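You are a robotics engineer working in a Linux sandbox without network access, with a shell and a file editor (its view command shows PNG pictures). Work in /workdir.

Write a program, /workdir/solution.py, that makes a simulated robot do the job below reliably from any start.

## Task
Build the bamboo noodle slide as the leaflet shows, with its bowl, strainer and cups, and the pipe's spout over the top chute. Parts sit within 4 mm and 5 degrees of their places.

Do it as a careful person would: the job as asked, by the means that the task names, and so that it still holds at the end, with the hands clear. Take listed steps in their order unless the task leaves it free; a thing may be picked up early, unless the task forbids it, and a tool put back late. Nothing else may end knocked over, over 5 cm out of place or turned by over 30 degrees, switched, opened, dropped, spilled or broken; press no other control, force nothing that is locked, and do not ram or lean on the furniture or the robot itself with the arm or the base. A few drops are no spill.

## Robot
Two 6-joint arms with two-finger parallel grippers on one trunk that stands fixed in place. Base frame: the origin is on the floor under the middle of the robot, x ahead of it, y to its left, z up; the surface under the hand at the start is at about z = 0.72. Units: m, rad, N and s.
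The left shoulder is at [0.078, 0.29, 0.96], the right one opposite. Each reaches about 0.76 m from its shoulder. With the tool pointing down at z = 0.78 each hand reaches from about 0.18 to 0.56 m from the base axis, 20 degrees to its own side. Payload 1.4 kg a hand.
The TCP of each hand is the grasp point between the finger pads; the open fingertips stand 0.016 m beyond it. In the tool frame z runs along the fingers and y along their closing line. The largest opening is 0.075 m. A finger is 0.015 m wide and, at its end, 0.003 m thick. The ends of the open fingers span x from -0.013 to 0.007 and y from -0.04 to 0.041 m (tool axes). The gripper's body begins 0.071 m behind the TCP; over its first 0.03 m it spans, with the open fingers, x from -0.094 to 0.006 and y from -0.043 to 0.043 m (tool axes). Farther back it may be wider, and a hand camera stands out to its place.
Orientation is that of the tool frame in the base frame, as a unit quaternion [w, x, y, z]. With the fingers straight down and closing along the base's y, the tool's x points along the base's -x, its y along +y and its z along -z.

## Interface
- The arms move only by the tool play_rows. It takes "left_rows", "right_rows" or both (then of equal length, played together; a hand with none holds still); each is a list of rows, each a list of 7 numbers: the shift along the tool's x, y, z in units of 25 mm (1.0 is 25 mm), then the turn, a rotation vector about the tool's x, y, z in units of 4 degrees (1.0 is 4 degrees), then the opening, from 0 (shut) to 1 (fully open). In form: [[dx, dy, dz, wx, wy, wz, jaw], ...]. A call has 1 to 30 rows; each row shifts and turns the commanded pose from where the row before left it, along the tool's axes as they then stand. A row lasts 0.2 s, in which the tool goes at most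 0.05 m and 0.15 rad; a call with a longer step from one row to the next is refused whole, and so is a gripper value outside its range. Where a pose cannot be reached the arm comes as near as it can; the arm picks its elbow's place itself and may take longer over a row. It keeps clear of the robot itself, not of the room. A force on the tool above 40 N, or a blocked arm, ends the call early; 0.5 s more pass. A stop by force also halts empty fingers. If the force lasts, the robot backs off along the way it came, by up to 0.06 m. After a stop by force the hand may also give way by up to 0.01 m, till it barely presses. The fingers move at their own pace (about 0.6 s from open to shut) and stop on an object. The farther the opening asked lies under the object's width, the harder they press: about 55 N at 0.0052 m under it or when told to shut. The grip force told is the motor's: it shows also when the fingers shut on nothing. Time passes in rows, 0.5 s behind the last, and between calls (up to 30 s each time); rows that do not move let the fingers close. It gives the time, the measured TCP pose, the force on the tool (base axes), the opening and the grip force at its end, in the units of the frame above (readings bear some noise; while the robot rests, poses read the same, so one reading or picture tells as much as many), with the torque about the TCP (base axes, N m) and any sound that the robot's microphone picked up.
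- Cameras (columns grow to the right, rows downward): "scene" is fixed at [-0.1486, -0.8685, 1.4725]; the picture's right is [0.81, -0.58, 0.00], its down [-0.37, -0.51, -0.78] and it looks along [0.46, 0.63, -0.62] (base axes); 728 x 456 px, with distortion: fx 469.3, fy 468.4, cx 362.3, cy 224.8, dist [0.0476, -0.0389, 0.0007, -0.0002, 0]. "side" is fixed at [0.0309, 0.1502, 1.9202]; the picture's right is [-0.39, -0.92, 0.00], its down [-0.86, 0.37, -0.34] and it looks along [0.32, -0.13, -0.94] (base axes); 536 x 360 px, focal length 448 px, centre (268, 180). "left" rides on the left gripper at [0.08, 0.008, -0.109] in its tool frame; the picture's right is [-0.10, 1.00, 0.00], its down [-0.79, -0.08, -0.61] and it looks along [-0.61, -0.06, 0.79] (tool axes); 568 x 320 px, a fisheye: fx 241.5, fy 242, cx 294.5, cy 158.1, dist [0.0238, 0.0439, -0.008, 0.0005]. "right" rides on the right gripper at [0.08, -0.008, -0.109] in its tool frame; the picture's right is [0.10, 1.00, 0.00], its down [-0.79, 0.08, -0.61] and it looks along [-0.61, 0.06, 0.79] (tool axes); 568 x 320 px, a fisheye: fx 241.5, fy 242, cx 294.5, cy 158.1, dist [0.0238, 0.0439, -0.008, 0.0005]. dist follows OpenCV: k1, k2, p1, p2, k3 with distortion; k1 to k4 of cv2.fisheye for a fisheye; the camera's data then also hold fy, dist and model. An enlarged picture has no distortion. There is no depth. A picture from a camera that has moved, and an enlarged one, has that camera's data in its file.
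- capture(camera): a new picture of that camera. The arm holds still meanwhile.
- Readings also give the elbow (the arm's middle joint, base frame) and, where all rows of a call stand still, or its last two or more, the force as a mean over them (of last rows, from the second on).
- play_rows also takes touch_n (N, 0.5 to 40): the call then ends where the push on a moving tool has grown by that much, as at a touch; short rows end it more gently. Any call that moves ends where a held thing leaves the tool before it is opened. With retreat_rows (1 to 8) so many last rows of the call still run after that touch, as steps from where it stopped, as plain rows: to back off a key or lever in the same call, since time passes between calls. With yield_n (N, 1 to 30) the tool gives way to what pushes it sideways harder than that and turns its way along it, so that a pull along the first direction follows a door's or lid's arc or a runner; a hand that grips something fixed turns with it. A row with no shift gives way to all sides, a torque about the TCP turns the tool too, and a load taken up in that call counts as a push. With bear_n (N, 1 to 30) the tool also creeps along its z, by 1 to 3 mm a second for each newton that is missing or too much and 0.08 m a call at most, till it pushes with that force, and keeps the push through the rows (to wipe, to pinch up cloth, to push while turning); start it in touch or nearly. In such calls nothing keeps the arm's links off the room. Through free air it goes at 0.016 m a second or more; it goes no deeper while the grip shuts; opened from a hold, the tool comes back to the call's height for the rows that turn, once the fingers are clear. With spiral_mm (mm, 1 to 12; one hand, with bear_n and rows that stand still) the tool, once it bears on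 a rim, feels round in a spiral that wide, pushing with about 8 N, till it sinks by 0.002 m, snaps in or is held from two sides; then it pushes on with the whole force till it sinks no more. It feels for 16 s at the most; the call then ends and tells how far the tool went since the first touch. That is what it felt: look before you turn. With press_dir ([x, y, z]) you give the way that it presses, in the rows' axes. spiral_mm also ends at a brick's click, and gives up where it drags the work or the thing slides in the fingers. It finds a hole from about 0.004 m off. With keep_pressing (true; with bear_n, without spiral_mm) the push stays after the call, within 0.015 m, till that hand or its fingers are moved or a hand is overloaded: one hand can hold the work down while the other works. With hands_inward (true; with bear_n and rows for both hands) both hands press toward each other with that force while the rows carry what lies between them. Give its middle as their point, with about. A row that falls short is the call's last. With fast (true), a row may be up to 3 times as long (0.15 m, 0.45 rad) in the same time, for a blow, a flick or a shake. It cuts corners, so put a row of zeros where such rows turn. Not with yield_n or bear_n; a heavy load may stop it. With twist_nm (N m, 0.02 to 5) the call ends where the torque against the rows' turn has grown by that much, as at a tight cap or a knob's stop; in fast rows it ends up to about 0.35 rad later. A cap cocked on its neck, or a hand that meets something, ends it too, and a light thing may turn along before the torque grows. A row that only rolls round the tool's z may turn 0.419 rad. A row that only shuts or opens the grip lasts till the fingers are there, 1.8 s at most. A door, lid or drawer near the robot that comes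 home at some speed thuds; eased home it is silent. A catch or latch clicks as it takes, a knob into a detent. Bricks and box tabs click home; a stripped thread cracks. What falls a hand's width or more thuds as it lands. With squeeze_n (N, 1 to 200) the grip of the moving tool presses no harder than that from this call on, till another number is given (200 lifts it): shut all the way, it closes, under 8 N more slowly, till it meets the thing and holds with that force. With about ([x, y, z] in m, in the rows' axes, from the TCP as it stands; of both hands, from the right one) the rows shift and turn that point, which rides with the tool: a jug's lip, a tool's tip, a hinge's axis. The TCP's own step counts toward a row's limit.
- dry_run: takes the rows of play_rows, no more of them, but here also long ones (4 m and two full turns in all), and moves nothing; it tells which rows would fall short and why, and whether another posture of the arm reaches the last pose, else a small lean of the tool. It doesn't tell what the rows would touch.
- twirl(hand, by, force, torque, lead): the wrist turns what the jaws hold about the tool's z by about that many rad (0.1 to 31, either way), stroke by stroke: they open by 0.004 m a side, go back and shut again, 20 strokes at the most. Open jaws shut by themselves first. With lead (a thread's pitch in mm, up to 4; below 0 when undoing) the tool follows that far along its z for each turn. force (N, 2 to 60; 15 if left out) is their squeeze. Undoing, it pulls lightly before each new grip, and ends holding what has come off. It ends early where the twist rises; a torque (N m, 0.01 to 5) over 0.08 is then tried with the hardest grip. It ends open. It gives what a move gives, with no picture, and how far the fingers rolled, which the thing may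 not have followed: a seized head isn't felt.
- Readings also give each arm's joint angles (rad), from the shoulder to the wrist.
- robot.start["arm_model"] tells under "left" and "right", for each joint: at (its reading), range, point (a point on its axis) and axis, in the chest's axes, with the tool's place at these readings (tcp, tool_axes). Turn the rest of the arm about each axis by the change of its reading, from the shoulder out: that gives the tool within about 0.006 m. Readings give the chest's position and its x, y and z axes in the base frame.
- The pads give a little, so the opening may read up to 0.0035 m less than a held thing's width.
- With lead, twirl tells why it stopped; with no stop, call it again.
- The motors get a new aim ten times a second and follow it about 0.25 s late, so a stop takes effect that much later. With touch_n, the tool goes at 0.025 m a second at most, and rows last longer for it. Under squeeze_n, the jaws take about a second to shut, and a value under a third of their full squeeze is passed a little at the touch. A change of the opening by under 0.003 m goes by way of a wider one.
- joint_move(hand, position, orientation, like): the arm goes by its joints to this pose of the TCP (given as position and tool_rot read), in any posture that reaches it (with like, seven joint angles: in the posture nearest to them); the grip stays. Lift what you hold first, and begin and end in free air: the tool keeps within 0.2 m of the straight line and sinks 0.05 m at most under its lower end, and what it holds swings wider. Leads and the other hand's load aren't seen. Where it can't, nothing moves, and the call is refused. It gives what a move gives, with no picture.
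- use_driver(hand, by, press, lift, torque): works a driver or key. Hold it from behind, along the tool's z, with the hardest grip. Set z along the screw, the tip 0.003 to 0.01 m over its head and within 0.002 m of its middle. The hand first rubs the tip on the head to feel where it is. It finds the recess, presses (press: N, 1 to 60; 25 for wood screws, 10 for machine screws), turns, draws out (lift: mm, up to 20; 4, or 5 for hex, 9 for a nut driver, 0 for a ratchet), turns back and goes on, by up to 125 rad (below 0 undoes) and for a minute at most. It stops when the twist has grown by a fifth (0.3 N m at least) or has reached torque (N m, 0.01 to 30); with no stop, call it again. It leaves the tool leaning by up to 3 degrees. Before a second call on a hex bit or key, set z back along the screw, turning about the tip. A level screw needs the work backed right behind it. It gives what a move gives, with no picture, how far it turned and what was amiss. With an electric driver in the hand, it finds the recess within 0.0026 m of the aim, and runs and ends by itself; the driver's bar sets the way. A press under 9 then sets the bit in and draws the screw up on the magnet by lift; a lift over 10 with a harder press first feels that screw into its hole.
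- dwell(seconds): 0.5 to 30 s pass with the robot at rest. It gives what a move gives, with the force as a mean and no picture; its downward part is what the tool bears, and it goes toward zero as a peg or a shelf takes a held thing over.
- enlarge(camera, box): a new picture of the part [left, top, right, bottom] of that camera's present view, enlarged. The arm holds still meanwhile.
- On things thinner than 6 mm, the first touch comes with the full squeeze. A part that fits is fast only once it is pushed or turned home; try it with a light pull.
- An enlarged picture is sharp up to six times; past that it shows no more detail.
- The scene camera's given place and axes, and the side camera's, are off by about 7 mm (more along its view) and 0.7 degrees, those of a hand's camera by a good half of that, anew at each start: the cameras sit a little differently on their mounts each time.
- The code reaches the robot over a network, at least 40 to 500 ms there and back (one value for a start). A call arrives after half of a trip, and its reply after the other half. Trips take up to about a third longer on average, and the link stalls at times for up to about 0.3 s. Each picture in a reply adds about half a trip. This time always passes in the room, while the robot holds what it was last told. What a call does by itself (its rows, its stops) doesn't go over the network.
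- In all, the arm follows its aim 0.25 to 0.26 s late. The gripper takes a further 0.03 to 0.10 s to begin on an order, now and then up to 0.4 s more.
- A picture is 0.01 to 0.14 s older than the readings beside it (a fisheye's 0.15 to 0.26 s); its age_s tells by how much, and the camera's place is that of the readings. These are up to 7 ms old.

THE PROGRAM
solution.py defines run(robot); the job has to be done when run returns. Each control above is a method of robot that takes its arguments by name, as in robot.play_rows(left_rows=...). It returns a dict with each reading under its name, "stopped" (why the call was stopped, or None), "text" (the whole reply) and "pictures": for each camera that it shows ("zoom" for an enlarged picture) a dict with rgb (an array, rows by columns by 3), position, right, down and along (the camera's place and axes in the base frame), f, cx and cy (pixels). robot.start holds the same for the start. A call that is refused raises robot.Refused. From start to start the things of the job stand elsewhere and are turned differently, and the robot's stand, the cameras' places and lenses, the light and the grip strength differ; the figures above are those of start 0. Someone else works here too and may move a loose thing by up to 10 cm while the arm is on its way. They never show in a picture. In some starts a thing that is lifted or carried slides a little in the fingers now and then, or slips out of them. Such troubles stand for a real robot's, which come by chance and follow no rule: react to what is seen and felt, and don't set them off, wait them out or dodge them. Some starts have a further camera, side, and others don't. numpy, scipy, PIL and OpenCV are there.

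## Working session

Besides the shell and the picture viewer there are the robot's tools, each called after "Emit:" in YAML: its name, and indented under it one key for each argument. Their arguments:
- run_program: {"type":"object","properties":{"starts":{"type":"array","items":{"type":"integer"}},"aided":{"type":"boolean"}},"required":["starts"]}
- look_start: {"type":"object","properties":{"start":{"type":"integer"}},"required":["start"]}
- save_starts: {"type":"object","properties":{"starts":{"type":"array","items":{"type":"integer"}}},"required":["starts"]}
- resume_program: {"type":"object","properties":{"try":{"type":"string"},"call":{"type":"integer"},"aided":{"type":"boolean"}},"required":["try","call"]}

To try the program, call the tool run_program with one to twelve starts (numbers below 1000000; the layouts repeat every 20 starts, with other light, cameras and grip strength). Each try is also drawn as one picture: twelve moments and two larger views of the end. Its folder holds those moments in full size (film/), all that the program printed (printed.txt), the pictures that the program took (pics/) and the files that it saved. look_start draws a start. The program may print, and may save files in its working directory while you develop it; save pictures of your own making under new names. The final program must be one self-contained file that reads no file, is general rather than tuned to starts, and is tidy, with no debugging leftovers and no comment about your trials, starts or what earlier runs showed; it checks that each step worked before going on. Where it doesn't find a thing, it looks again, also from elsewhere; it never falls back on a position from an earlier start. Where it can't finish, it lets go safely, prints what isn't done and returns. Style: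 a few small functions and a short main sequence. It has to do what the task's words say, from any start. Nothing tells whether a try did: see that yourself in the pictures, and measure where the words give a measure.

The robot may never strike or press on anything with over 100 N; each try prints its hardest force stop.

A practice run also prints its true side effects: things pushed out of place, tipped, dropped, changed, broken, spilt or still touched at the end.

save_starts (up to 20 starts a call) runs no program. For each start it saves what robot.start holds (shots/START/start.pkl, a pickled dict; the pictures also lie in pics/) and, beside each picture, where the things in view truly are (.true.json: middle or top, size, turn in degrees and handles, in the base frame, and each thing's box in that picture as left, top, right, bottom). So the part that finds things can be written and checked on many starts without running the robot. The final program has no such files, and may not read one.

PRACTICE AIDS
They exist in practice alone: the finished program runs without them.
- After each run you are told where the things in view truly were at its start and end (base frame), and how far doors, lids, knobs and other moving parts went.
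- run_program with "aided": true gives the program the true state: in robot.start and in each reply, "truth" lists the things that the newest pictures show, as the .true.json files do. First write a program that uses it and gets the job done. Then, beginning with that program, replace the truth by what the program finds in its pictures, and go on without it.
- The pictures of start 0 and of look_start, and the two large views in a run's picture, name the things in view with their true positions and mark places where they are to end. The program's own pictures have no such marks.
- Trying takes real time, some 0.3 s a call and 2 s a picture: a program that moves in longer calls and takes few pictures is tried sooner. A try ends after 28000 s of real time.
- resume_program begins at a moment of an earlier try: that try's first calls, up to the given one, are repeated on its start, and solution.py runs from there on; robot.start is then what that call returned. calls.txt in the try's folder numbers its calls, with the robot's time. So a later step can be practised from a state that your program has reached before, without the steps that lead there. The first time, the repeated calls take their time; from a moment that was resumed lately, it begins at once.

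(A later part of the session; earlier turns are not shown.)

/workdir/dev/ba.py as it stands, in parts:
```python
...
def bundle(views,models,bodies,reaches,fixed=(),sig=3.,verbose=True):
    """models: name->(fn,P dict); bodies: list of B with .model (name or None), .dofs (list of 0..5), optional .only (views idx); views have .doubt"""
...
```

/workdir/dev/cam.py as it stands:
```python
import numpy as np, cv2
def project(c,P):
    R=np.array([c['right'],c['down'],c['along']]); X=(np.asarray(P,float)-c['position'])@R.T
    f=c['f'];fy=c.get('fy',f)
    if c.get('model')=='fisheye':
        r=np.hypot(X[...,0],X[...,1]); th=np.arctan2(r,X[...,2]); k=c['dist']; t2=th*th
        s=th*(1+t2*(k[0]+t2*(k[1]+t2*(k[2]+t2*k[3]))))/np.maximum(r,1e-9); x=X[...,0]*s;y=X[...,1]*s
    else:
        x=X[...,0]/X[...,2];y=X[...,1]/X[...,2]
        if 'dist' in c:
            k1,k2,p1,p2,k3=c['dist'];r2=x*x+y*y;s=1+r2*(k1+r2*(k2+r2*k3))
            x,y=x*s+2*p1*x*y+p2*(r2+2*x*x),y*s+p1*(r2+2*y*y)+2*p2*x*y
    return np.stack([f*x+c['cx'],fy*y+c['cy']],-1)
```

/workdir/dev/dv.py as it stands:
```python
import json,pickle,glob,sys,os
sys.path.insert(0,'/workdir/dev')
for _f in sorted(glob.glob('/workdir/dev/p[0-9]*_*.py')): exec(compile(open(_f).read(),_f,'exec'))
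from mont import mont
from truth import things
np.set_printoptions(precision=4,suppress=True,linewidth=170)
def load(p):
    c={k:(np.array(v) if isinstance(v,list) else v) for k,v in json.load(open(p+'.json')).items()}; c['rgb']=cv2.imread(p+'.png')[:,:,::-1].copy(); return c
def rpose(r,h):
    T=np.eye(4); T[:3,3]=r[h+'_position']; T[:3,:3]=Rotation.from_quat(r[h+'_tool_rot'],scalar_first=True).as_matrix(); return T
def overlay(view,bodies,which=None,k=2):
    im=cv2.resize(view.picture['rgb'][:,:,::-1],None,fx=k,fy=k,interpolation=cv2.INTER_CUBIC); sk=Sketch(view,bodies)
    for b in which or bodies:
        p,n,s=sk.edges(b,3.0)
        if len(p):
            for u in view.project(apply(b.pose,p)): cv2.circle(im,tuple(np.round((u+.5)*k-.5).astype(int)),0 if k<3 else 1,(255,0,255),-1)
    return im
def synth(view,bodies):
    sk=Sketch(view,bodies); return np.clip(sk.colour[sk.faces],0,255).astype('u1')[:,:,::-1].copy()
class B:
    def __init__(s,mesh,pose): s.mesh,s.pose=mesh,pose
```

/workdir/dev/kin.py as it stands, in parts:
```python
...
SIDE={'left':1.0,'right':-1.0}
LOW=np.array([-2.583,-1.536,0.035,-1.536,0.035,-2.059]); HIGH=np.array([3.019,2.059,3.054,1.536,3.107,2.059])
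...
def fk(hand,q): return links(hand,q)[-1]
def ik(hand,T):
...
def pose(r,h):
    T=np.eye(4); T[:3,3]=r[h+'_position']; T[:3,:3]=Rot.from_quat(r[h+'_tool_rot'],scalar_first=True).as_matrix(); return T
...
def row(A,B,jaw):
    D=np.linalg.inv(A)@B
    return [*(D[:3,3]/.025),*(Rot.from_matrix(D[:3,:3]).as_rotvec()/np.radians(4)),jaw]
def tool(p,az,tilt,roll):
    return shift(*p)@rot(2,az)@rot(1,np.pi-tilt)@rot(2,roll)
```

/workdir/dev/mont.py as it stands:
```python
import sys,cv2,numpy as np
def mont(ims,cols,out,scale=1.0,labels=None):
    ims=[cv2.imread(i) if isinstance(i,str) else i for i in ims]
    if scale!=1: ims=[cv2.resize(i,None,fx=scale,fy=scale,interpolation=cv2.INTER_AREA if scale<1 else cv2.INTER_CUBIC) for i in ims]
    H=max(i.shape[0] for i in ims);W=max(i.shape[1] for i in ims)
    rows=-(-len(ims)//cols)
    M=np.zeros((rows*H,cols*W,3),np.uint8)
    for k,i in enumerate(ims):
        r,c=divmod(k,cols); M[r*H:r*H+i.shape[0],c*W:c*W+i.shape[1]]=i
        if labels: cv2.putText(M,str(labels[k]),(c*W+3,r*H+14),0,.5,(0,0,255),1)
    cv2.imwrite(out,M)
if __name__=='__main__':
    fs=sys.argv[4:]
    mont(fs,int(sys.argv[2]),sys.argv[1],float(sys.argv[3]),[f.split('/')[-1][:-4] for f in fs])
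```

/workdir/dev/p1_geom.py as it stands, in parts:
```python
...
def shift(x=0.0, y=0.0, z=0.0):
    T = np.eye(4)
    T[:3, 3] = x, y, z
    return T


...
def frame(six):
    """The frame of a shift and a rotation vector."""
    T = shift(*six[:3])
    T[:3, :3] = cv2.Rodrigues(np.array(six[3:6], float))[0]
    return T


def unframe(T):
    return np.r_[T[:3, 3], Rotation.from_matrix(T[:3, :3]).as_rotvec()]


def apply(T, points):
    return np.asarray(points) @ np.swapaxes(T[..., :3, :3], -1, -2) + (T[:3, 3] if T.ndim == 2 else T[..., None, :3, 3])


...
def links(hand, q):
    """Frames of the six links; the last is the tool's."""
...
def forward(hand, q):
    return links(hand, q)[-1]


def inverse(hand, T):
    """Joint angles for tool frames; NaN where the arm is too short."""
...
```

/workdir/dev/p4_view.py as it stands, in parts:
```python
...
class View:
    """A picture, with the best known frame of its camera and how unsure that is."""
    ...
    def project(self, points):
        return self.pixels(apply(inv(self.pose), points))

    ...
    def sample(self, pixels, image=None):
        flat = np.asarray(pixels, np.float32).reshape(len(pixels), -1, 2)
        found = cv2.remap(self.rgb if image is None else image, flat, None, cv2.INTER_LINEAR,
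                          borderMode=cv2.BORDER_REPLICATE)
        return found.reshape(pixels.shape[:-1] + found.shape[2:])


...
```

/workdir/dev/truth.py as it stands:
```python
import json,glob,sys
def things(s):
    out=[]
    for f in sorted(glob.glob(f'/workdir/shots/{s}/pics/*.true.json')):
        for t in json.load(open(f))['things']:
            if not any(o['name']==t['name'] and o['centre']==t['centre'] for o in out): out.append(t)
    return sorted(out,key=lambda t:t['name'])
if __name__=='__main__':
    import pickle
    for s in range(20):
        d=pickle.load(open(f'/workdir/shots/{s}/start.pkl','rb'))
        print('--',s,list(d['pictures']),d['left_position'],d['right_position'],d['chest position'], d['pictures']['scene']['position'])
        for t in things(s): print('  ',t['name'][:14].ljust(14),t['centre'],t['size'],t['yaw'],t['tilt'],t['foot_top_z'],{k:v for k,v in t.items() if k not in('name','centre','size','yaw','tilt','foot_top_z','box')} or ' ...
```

```bash
cd /workdir/dev; cat > t3.py <<'E'
from dv import *
C=pickle.load(open('cal1.pkl','rb'))
def grav(h,q):
    L=links(h,q); s=-SIDE[h]
    com=[(1,[0,0,.13],1.2),(2,[-.05,0,.13],1.0),(3,[0,0,.04],.4),(4,[0,0,.02],.4),(5,[-.04,0,-.09],.7)]
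    ax=[(0,2,s),(1,1,1),(2,1,1),(3,1,1),(4,0,s),(4,2,s)]
    out=[]
    for j,(li,a,sg) in enumerate(ax):
        T=L[li]; out.append(sum(m*np.cross(apply(L[k],c)-T[:3,3],-9.81*Z)@T[:3,a]*sg for k,c,m in com if k>=j))
    return np.array(out)
DB=np.array([5.5,26,20,17,12,30])/1e3
for h in SIDE:
    D=[c for c in C if c['h']==h]
    mount=inv(D[0]['tool'])@D[0]['p0']
    for c in D:
        c['q']=(c['q']+inverse(h,c['p0']@inv(mount)))/2; c['g']=grav(h,c['q']); c['e']=np.clip((inverse(h,c['cmd'])-c['q'])/DB,-1,1)
    def res(x,use):
        P={k:np.zeros(6) for k in('off','cam','sag','dir','gs','base','gain','sin','cos','sin2','cos2')}
        for i,k in enumerate(use): P[k]=x[6*i:6*i+6]
        out=[]
        for c in D:
            q=c['q']+P['off']+P['sag']*c['g']/3+P['dir']*c['e']+P['gs']*np.tanh(c['g']/.1)+P['gain']*(c['q']-[0,.7,1.3,.5,1.57,0])+P['sin']*np.sin(c['q'])+P['cos']*np.cos(c['q'])+P['sin2']*np.sin(2*c['q'])+P['cos2']*np.cos(2*c['q'])
            T=shift(.06,.3*SIDE[h],.96)@frame(P['base'])@shift(-.06,-.3*SIDE[h],-.96)@forward(h,q)@mount@frame(P['cam'])
            out.append(np.r_[(c['pose'][:3,3]-T[:3,3])/.001,unframe(c['pose']@inv(T))[3:]/.004])
        return np.r_[np.ravel(out),x/.03]
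    for use in(['off','cam'],['off','cam','base'],['off','cam','sag'],['off','cam','dir'],['off','cam','gs'],['off','cam','gain'],['off','cam','sin','cos'],['off','cam','sag','dir'],['off','cam','sag','dir','gs','base']):
        s=least_squares(res,np.zeros(6*len(use)),args=(use,),loss='soft_l1'); r=s.fun[:6*len(D)].reshape(-1,6)
        print(h,use,'pos mm',r[:,:3].std(0).round(1),'deg',np.degrees(r[:,3:].std(0)*.004).round(2))
        if len(use) in(2,6) or use[-1]=='dir':
            for i,k in enumerate(use): print('     ',k,(s.x[6*i:6*i+6]*1e3).round(1))
E
python3 t3.py
```

```text
left ['off', 'cam'] pos mm [1.5 2.3 1.9] deg [0.49 0.41 0.92]
      off [  9.8 -10.5  23.9 -30.5  15.7   2.6]
      cam [ 0.7  0.7 -4.4 -8.6  3.2 -1. ]
left ['off', 'cam', 'base'] pos mm [1.4 2.4 1.3] deg [0.46 0.41 0.85]
left ['off', 'cam', 'sag'] pos mm [1.5 2.3 1.7] deg [0.43 0.38 0.91]
left ['off', 'cam', 'dir'] pos mm [1.1 1.4 1.4] deg [0.34 0.32 0.27]
      off [  9.8  -6.5  22.  -36.7  14.6   1.3]
      cam [ 0.7  0.8 -6.  -6.7  2.5  0.2]
      dir [ -4.4  -3.9  -5.7  -9.8  -1.8 -23.5]
left ['off', 'cam', 'gs'] pos mm [1.6 2.3 2. ] deg [0.42 0.33 0.89]
left ['off', 'cam', 'gain'] pos mm [1.5 2.3 1.6] deg [0.42 0.37 0.88]
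left ['off', 'cam', 'sin', 'cos'] pos mm [1.6 2.3 1.6] deg [0.42 0.34 0.86]
left ['off', 'cam', 'sag', 'dir'] pos mm [1.  1.5 1.2] deg [0.28 0.28 0.27]
      off [ 10.1 -34.   42.6 -34.4  15.    1.3]
      cam [ 0.7 -0.8 -4.2 -5.3  2.8  0.4]
      sag [ -0.    6.4 -12.4  35.3  19.4   2. ]
      dir [ -4.3  -4.3  -3.9  -8.2  -2.  -23.5]
left ['off', 'cam', 'sag', 'dir', 'gs', 'base'] pos mm [1.  1.3 1. ] deg [0.22 0.24 0.24]
      off [  0.4   0.1  13.  -37.6   1.1  -1.2]
      cam [ 1.1 -1.2 -3.9 -5.2  1.5  2.4]
      sag [ -0.    3.7 -10.6  25.2   0.2   0.5]
      dir [ -5.2  -3.1  -2.7  -7.7  -1.7 -22.5]
      gs [-0.   0.1 13.   4.1  2.1 18.6]
      base [ -4.6  -0.3   2.8   0.9 -16.4  -0.4]
right ['off', 'cam'] pos mm [1.8 4.6 3.5] deg [0.31 0.48 1.05]
      off [-42.7  62.2 -49.   68.2 -32.3   3.5]
      cam [ 3.3 -0.4  1.5  3.3 -7.9 -2.2]
right ['off', 'cam', 'base'] pos mm [1.6 1.6 1.7] deg [0.3  0.46 1.06]
right ['off', 'cam', 'sag'] pos mm [1.9 4.5 2.1] deg [0.35 0.54 1.05]
right ['off', 'cam', 'dir'] pos mm [1.2 3.7 2.7] deg [0.3  0.36 0.31]
      off [-42.7  64.7 -53.5  67.  -32.3   0.8]
      cam [ 4.1 -0.6  1.3  2.8 -4.9 -3.5]
      dir [ -6.6  -6.7   0.2  -6.1  -1.3 -23.3]
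right ['off', 'cam', 'gs'] pos mm [2.  4.5 3.4] deg [0.29 0.35 0.98]
right ['off', 'cam', 'gain'] pos mm [2.  2.  2.1] deg [0.36 0.54 1.02]
right ['off', 'cam', 'sin', 'cos'] pos mm [2.  2.  2.1] deg [0.34 0.53 1.01]
right ['off', 'cam', 'sag', 'dir'] pos mm [1.2 3.6 1.8] deg [0.34 0.44 0.31]
      off [-43.   93.9 -53.2  63.7 -32.7   0.6]
      cam [ 4.3  0.1  0.4  4.4 -5.4 -4.1]
      sag [  0.  -10.9   0.9  -8.   42.9   1. ]
      dir [ -6.7  -4.   -0.3  -6.9  -1.2 -23.3]
right ['off', 'cam', 'sag', 'dir', 'gs', 'base'] pos mm [0.8 0.6 1. ] deg [0.15 0.19 0.3 ]
      off [ -8.3  -4.5  12.4  58.4 -34.4  14.6]
      cam [  5.3  -1.7   2.9   2.3 -13.    6.7]
      sag [-0.   3.9 -4.2  7.5  0.5  0.6]
      dir [ -5.3  -4.4  -2.4  -6.7  -3.7 -23. ]
      gs [ 0.  -4.5 12.4 10.8  7.2 20.6]
      base [ 20.2  -0.4  -4.3  -2.1 -10.2  -8.3]
```

```bash
cd /workdir/dev; cat >> t3.py <<'E'
    x=s.x.reshape(-1,6); P=dict(zip(use,x)); Bm=shift(.06,.3*SIDE[h],.96)@frame(P['base'])@shift(-.06,-.3*SIDE[h],-.96)
    for c in D: c['dq']=(inverse(h,inv(Bm)@c['pose']@inv(mount@frame(P['cam'])))-c['q']-P['off'])*1e3
im=np.full((700,1800,3),255,'u1')
for r,k in enumerate(('e','g')):
  for j in range(6):
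    m=max(abs(c[k][j]) for c in C)+1e-6
    cv2.line(im,(j*300,r*350+175),(j*300+290,r*350+175),(200,200,200)); cv2.line(im,(j*300+150,r*350),(j*300+150,r*350+340),(200,200,200)); cv2.putText(im,f'{k}{j+1} max {m:.2f}',(j*300,r*350+20),0,.5,0)
    for c in C: cv2.circle(im,(int(j*300+150+130*c[k][j]/m),int(r*350+175-4*c['dq'][j])),3,(255,0,0) if c['h']=='left' else (0,0,255),-1 if c['i']-2 not in[d['i'] for d in C]+[0,67] else 1)
cv2.imwrite('/workdir/v/m.png',im)
E
sed -i "s/for use in(\[.*/for use in(['off','cam','sag','dir','base'],):/" t3.py; python3 t3.py
```

```text
left ['off', 'cam', 'sag', 'dir', 'base'] pos mm [1.  1.3 0.9] deg [0.23 0.27 0.25]
right ['off', 'cam', 'sag', 'dir', 'base'] pos mm [1.  0.6 1.1] deg [0.19 0.21 0.3 ]
```

View /workdir/v/m.png

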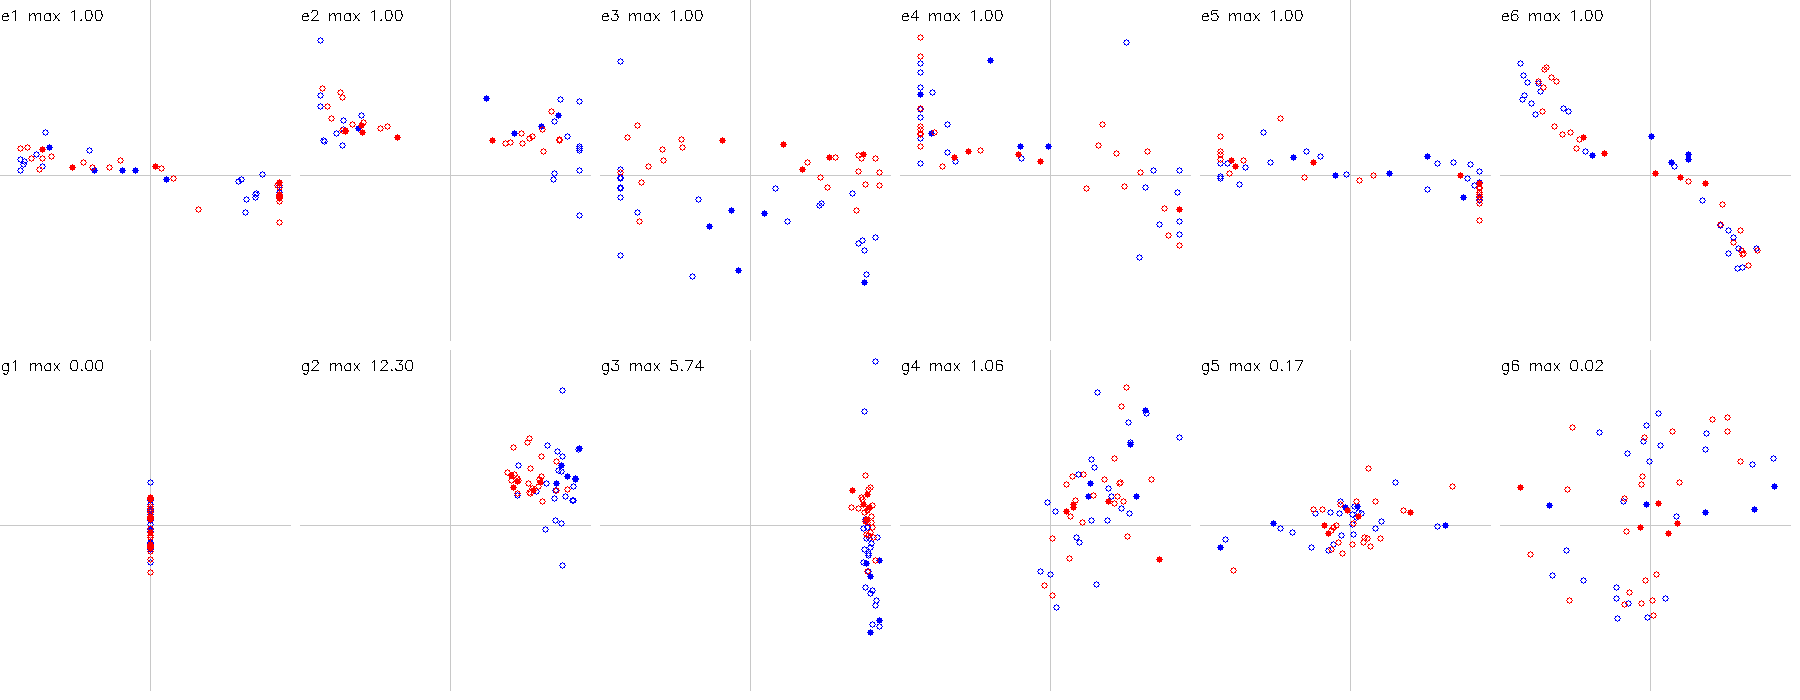

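```bash
cd /workdir
cat > dev/exp2.py <<'E'
import pickle
def run(robot):
    log=[]; cmd={h:pose(robot.start,h) for h in SIDE}; last={}
    def go(h,q,jaw=1):
        q0=ik(h,cmd[h]); n=int(max(np.abs(q-q0).max()/.07,2))+1
        Ts=[cmd[h]]+list(fk(h,q0+(q-q0)*np.linspace(0,1,n+1)[1:,None]))
        rows=[row(a,b,jaw) for a,b in zip(Ts,Ts[1:])]+[[0]*6+[jaw]]*2
        cmd[h]=Ts[-1]
        for i in range(0,len(rows),30): r=robot.play_rows(**{h+'_rows':rows[i:i+30]})
        if r['stopped'] or any('reach' in k for k in r): print(r['text'])
        last.update(r)
    def shot(tag,cam,box=None):
        r=robot.enlarge(camera=cam,box=[float(b) for b in box]) if box is not None else robot.capture(camera=cam)
        p=list(r['pictures'].values())[0]; log.append(dict(tag=tag,cam=cam,pic=p,cmd=dict(cmd),r=dict(last))); return p
    def zoom(tag,cam,P,rad,c=None):
        c=c or robot.start['pictures'][cam]; u=project(c,P); k=rad*c['f']/np.linalg.norm(np.array(P)-c['position'])
        H,W=c['rgb'].shape[:2]; box=np.clip([u[0]-k,u[1]-k,u[0]+k,u[1]+k],0,[W,H,W,H])
        if box[2]-box[0]>10 and box[3]-box[1]>10: shot(tag,cam,box)
    def look(h,C,az,tilt,roll=0):
        T=tool([0,0,0],az,tilt,roll); T[:3,3]=C-T[:3,:3]@[.08,0,-.109]; q=ik(h,T)
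        assert np.all(q>LOW) and np.all(q<HIGH),q
        return q
    for tag,P,r in[('bowl',(.57,-.443,.741),.06),('pipe',(.68,-.385,.9),.07),('pipe',(.68,-.385,.77),.07),('holder',(.577,-.298,.79),.12),('red',(.369,-.445,.748),.05),('lying',(.439,-.211,.732),.05),('cup',(.381,-.045,.745),.05),('chute',(.518,.261,.748),.1),('board',(.572,0,.74),.15)]: zoom(tag,'scene',P,r)
    zoom('grip','scene',np.array(robot.start['right_position'])+[0,0,.08],.16)
    zoom('grip','scene',np.array(robot.start['left_position'])+[0,0,.08],.16)
    go('right',look('right',[.25,-.55,.98],0,.3))
    go('right',look('right',[.30,-.60,.80],.35,.6))
    c=shot('r1','right')
    zoom('bowl','right',(.57,-.443,.741),.09,c); zoom('red','right',(.369,-.445,.748),.055,c); zoom('pipe','right',(.68,-.385,.84),.14,c)
    zoom('grip','scene',cmd['right'][:3,3]+[-.06,0,.06],.16)
    go('right',look('right',[.25,-.55,.98],0,.3))
    go('right',look('right',[.25,-.30,.92],.3,.1)); c=shot('r2','right')
    zoom('lying','right',(.439,-.211,.732),.06,c); zoom('strainer','right',(.358,-.232,.737),.085,c)
    go('right',look('right',[.22,-.12,.82],.4,.45)); c=shot('r3','right')
    zoom('cup','right',(.381,-.045,.745),.06,c); zoom('lying','right',(.439,-.211,.732),.06,c);zoom('strainer','right',(.358,-.232,.737),.085,c)
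    go('right',look('right',[.25,-.30,.98],.3,.2))
    go('right',look('right',[.40,-.10,.93],.5,.25)); c=shot('r4','right')
    zoom('board','right',(.518,.02,.75),.07,c)
    go('right',look('right',[.40,.03,.90],1.2,.8)); c=shot('r5','right')
    zoom('chute','right',(.47,.261,.748),.09,c); zoom('chute','right',(.58,.261,.748),.09,c)
    go('right',look('right',[.30,-.15,1.0],1.2,.9)); c=shot('r6','right')
    for k,(roll,jaw) in enumerate([(0,1),(1.57,1),(-1.57,1),(0,0)]):
        go('left',ik('left',tool([.36,.15,.94],-.3,.15,roll)),jaw)
        zoom('grip','right',[.36,.15,1.01],.14,c); zoom('grip','scene',[.38,.15,1.04],.17)
        if roll==0: shot('own','left'); shot('own','left',[190,90,400,300])
    pickle.dump(log,open('log.pkl','wb'))
E
cat dev/kin.py dev/cam.py dev/exp2.py > solution.py
cat > dev/fake0.py <<'E'
import sys,pickle,os; sys.path.insert(0,'/workdir'); import solution as S; os.chdir('/tmp')
class R:
    start=pickle.load(open('/workdir/shots/4/start.pkl','rb'))
    def play_rows(s,**k):
        import numpy as np
        for r in list(k.values())[0]: assert np.linalg.norm(r[:3])<2 and np.linalg.norm(r[3:6])*4<8.59,r
        return dict(stopped=None)
    def capture(s,camera): return dict(pictures={camera:s.start['pictures'][camera]})
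    def enlarge(s,camera,box): return s.capture(camera)
S.run(R())
E
python3 dev/fake0.py
```

```text
(no output)
```

Emit:
run_program:
  starts: [4]

```text
start 4: the program ran to its end; ended at 58 s after 55 calls; force stops 0; side effects: none; picture: runs/006_start4/film.png
truly, at the start (base frame, m): noodle slide base middle [0.572, 0.0, 0.737], turned -90.0 degrees; short red banded post middle [0.369, -0.445, 0.748], turned 98.0 degrees; short red banded post middle [0.439, -0.211, 0.732], turned -135.0 degrees; bamboo chute middle [0.518, 0.261, 0.748], turned 180.0 degrees; medium yellow banded post middle [0.548, -0.269, 0.787], turned -91.0 degrees; medium yellow banded post middle [0.548, -0.327, 0.787], turned -91.0 degrees; bamboo chute middle [0.651, 0.338, 0.748], turned 0.0 degrees; tall blue banded post middle [0.606, -0.269, 0.812], turned -91.0 degrees; tall blue banded post middle [0.606, -0.327, 0.812], turned -91.0 degrees; bamboo chute middle [0.528, 0.472, 0.748], turned 0.0 degrees; bamboo water pipe middle [0.68, -0.385, 0.838], turned -135.0 degrees; blue drip bowl middle [0.57, -0.443, 0.741], turned 96.0 degrees; woven strainer middle [0.358, -0.232, 0.737], turned -115.0 degrees; white dipping cup middle [0.394, 0.084, 0.745], turned -167.0 degrees; white dipping cup middle [0.381, -0.045, 0.745], turned 29.0 degrees; cane holder middle [0.577, -0.298, 0.734], turned -91.0 degrees
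truly, at the end (base frame, m): noodle slide base middle [0.572, 0.0, 0.737], turned -90.0 degrees; short red banded post middle [0.369, -0.445, 0.748], turned 98.0 degrees; short red banded post middle [0.439, -0.211, 0.732], turned -135.0 degrees; bamboo chute middle [0.518, 0.261, 0.748], turned 180.0 degrees; medium yellow banded post middle [0.548, -0.269, 0.787], turned -91.0 degrees; medium yellow banded post middle [0.548, -0.327, 0.787], turned -91.0 degrees; bamboo chute middle [0.651, 0.338, 0.748], turned 0.0 degrees; tall blue banded post middle [0.606, -0.269, 0.812], turned -91.0 degrees; tall blue banded post middle [0.606, -0.327, 0.812], turned -91.0 degrees; bamboo chute middle [0.528, 0.472, 0.748], turned 0.0 degrees; bamboo water pipe middle [0.68, -0.385, 0.838], turned -135.0 degrees; blue drip bowl middle [0.57, -0.443, 0.741], turned 96.0 degrees; woven strainer middle [0.358, -0.232, 0.737], turned -115.0 degrees; white dipping cup middle [0.394, 0.084, 0.745], turned -167.0 degrees; white dipping cup middle [0.381, -0.045, 0.745], turned 29.0 degrees; cane holder middle [0.577, -0.298, 0.734], turned -91.0 degrees
```

```bash
cd /workdir/dev; python3 - <<'E'
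from dv import *
L=pickle.load(open('/workdir/runs/006_start4/log.pkl','rb'))
S=[(i,e) for i,e in enumerate(L) if e['tag'] not in('grip','own') and e['tag'][1] not in '123456']
mont([cv2.resize(e['pic']['rgb'][:,:,::-1],None,fx=.83*568/max(e['pic']['rgb'].shape),fy=.83*568/max(e['pic']['rgb'].shape)) for i,e in S],4,'/workdir/v/m.png',1,[f"{i} {e['tag']}" for i,e in S])
S=[(i,e) for i,e in enumerate(L) if e['tag'] in('grip','own')]
mont([cv2.resize(e['pic']['rgb'][:,:,::-1],None,fx=.83*568/max(e['pic']['rgb'].shape),fy=.83*568/max(e['pic']['rgb'].shape)) for i,e in S],4,'/workdir/v/m2.png',1,[f"{i} {e['tag']}" for i,e in S])
E
```

```text
(no output)
```

View /workdir/v/m.png

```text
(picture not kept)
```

View /workdir/v/m2.png

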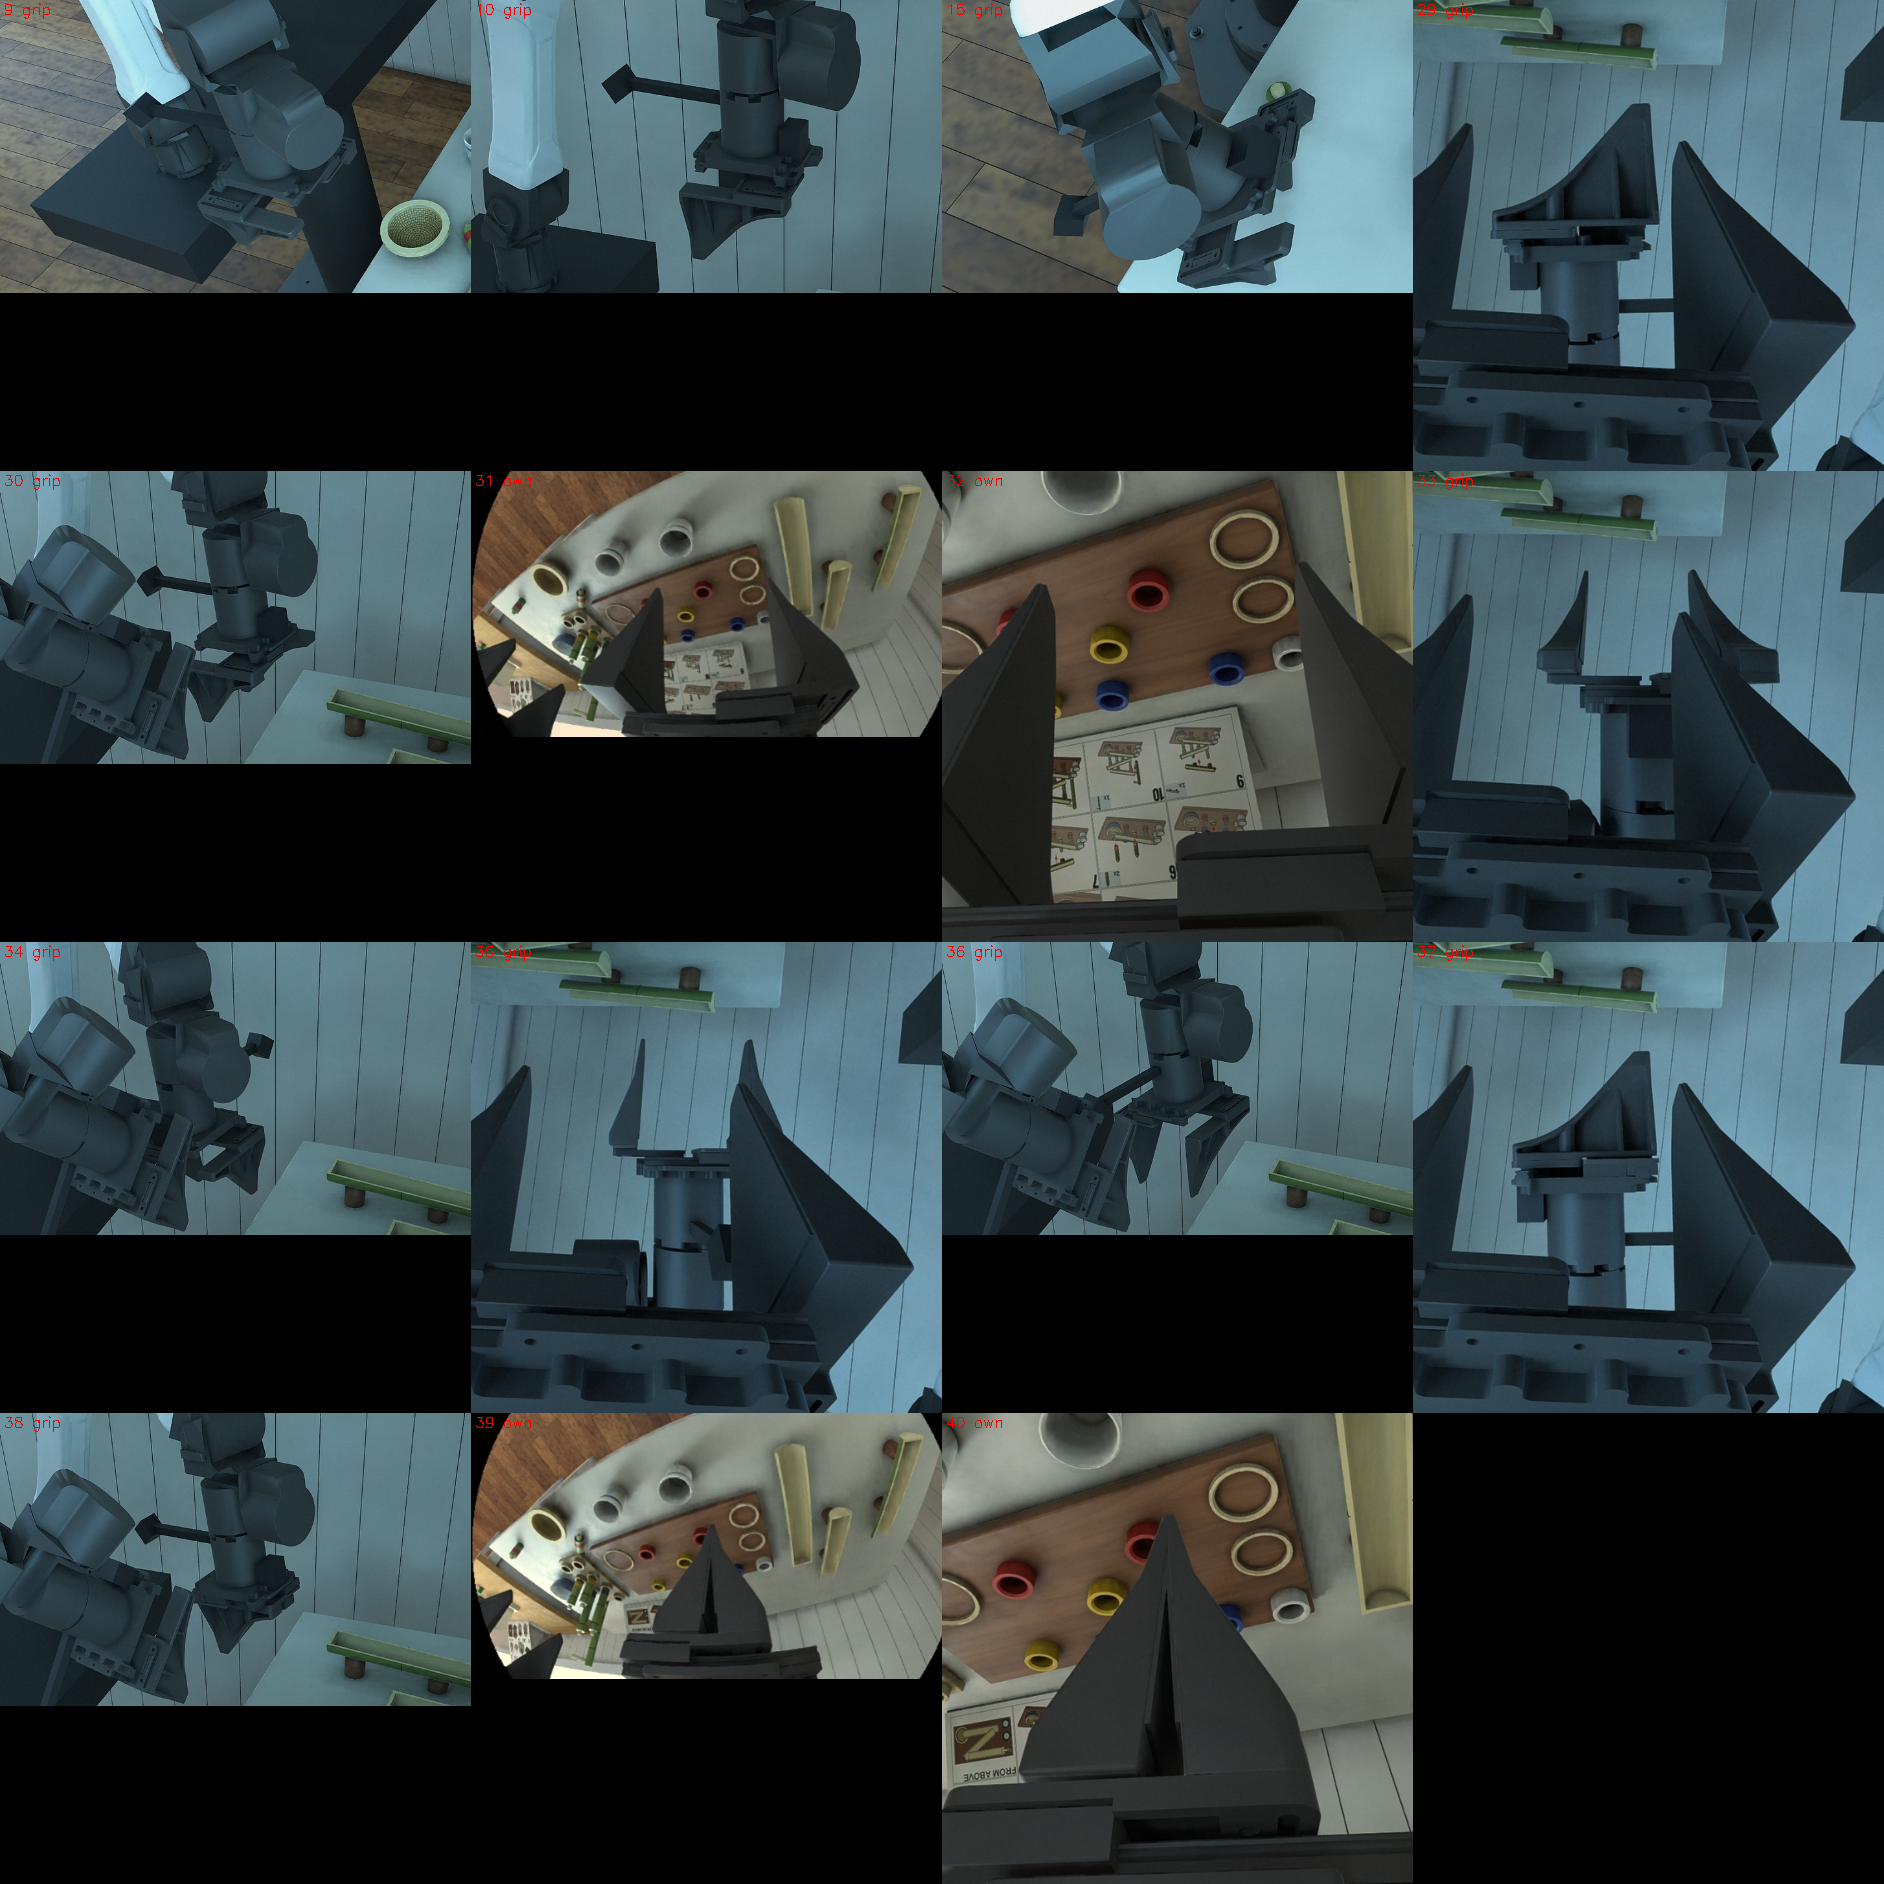

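```bash
cd /workdir/dev
cat > rect.py <<'E'
from dv import *
def rectify(view,T,ax,rng,px=.0004,step=.01):
    """plane through T spanned by axes ax[0] (right), ax[1] (up)"""
    a=np.arange(rng[0],rng[1],px); b=np.arange(rng[3],rng[2],-px); A,Bb=np.meshgrid(a,b)
    P=T[:3,3]+A[...,None]*T[:3,ax[0]]+Bb[...,None]*T[:3,ax[1]]
    im=view.sample(view.project(P.reshape(-1,3)).reshape(P.shape[:2]+(2,)),view.picture['rgb'])[:,:,::-1]
    im=(255*(im/255.)**.65).astype('u1').copy()
    for x in np.arange(np.ceil(rng[0]/step),rng[1]/step):
        u=int(round((x*step-rng[0])/px)); im[:,u:u+1]=im[:,u:u+1]*.7+(0,0,70 if x else 76); 
        if x%2==0: cv2.putText(im,f'{x*step*1e3:.0f}',(u-8,10),0,.35,(0,255,255))
    for y in np.arange(np.ceil(rng[2]/step),rng[3]/step):
        u=int(round((rng[3]-y*step)/px)); im[u:u+1]=im[u:u+1]*.7+(0,0,70)
        if y%2==0: cv2.putText(im,f'{y*step*1e3:.0f}',(0,u+4),0,.35,(0,255,255))
    return im
E
python3 - <<'E'
from rect import *
L=pickle.load(open('/workdir/runs/006_start4/log.pkl','rb')); st=pickle.load(open('/workdir/shots/4/start.pkl','rb'))
ims=[]
for i,ax,rng in[(37,(0,2),(-.13,.06,-.17,.05)),(35,(1,2),(-.1,.1,-.17,.05)),(33,(1,2),(-.1,.1,-.17,.05))]:
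    e=L[i]; T=rpose(e['r'],'left'); ims.append(rectify(View(e['pic']),T@shift(-.01 if ax[0] else 0),ax,rng))
ims.append(rectify(View(L[10]['pic']),rpose(st,'left'),(0,2),(-.16,.13,-.28,.04),.0006))
ims.append(rectify(View(L[30]['pic']),rpose(L[30]['r'],'left'),(0,2),(-.16,.13,-.28,.04),.0006))
ims.append(rectify(View(L[36]['pic']),rpose(L[36]['r'],'left')@shift(-.044),(1,2),(-.145,.145,-.28,.04),.0006))
mont(ims,3,'/workdir/v/m.png')
E
```

```text
(no output)
```

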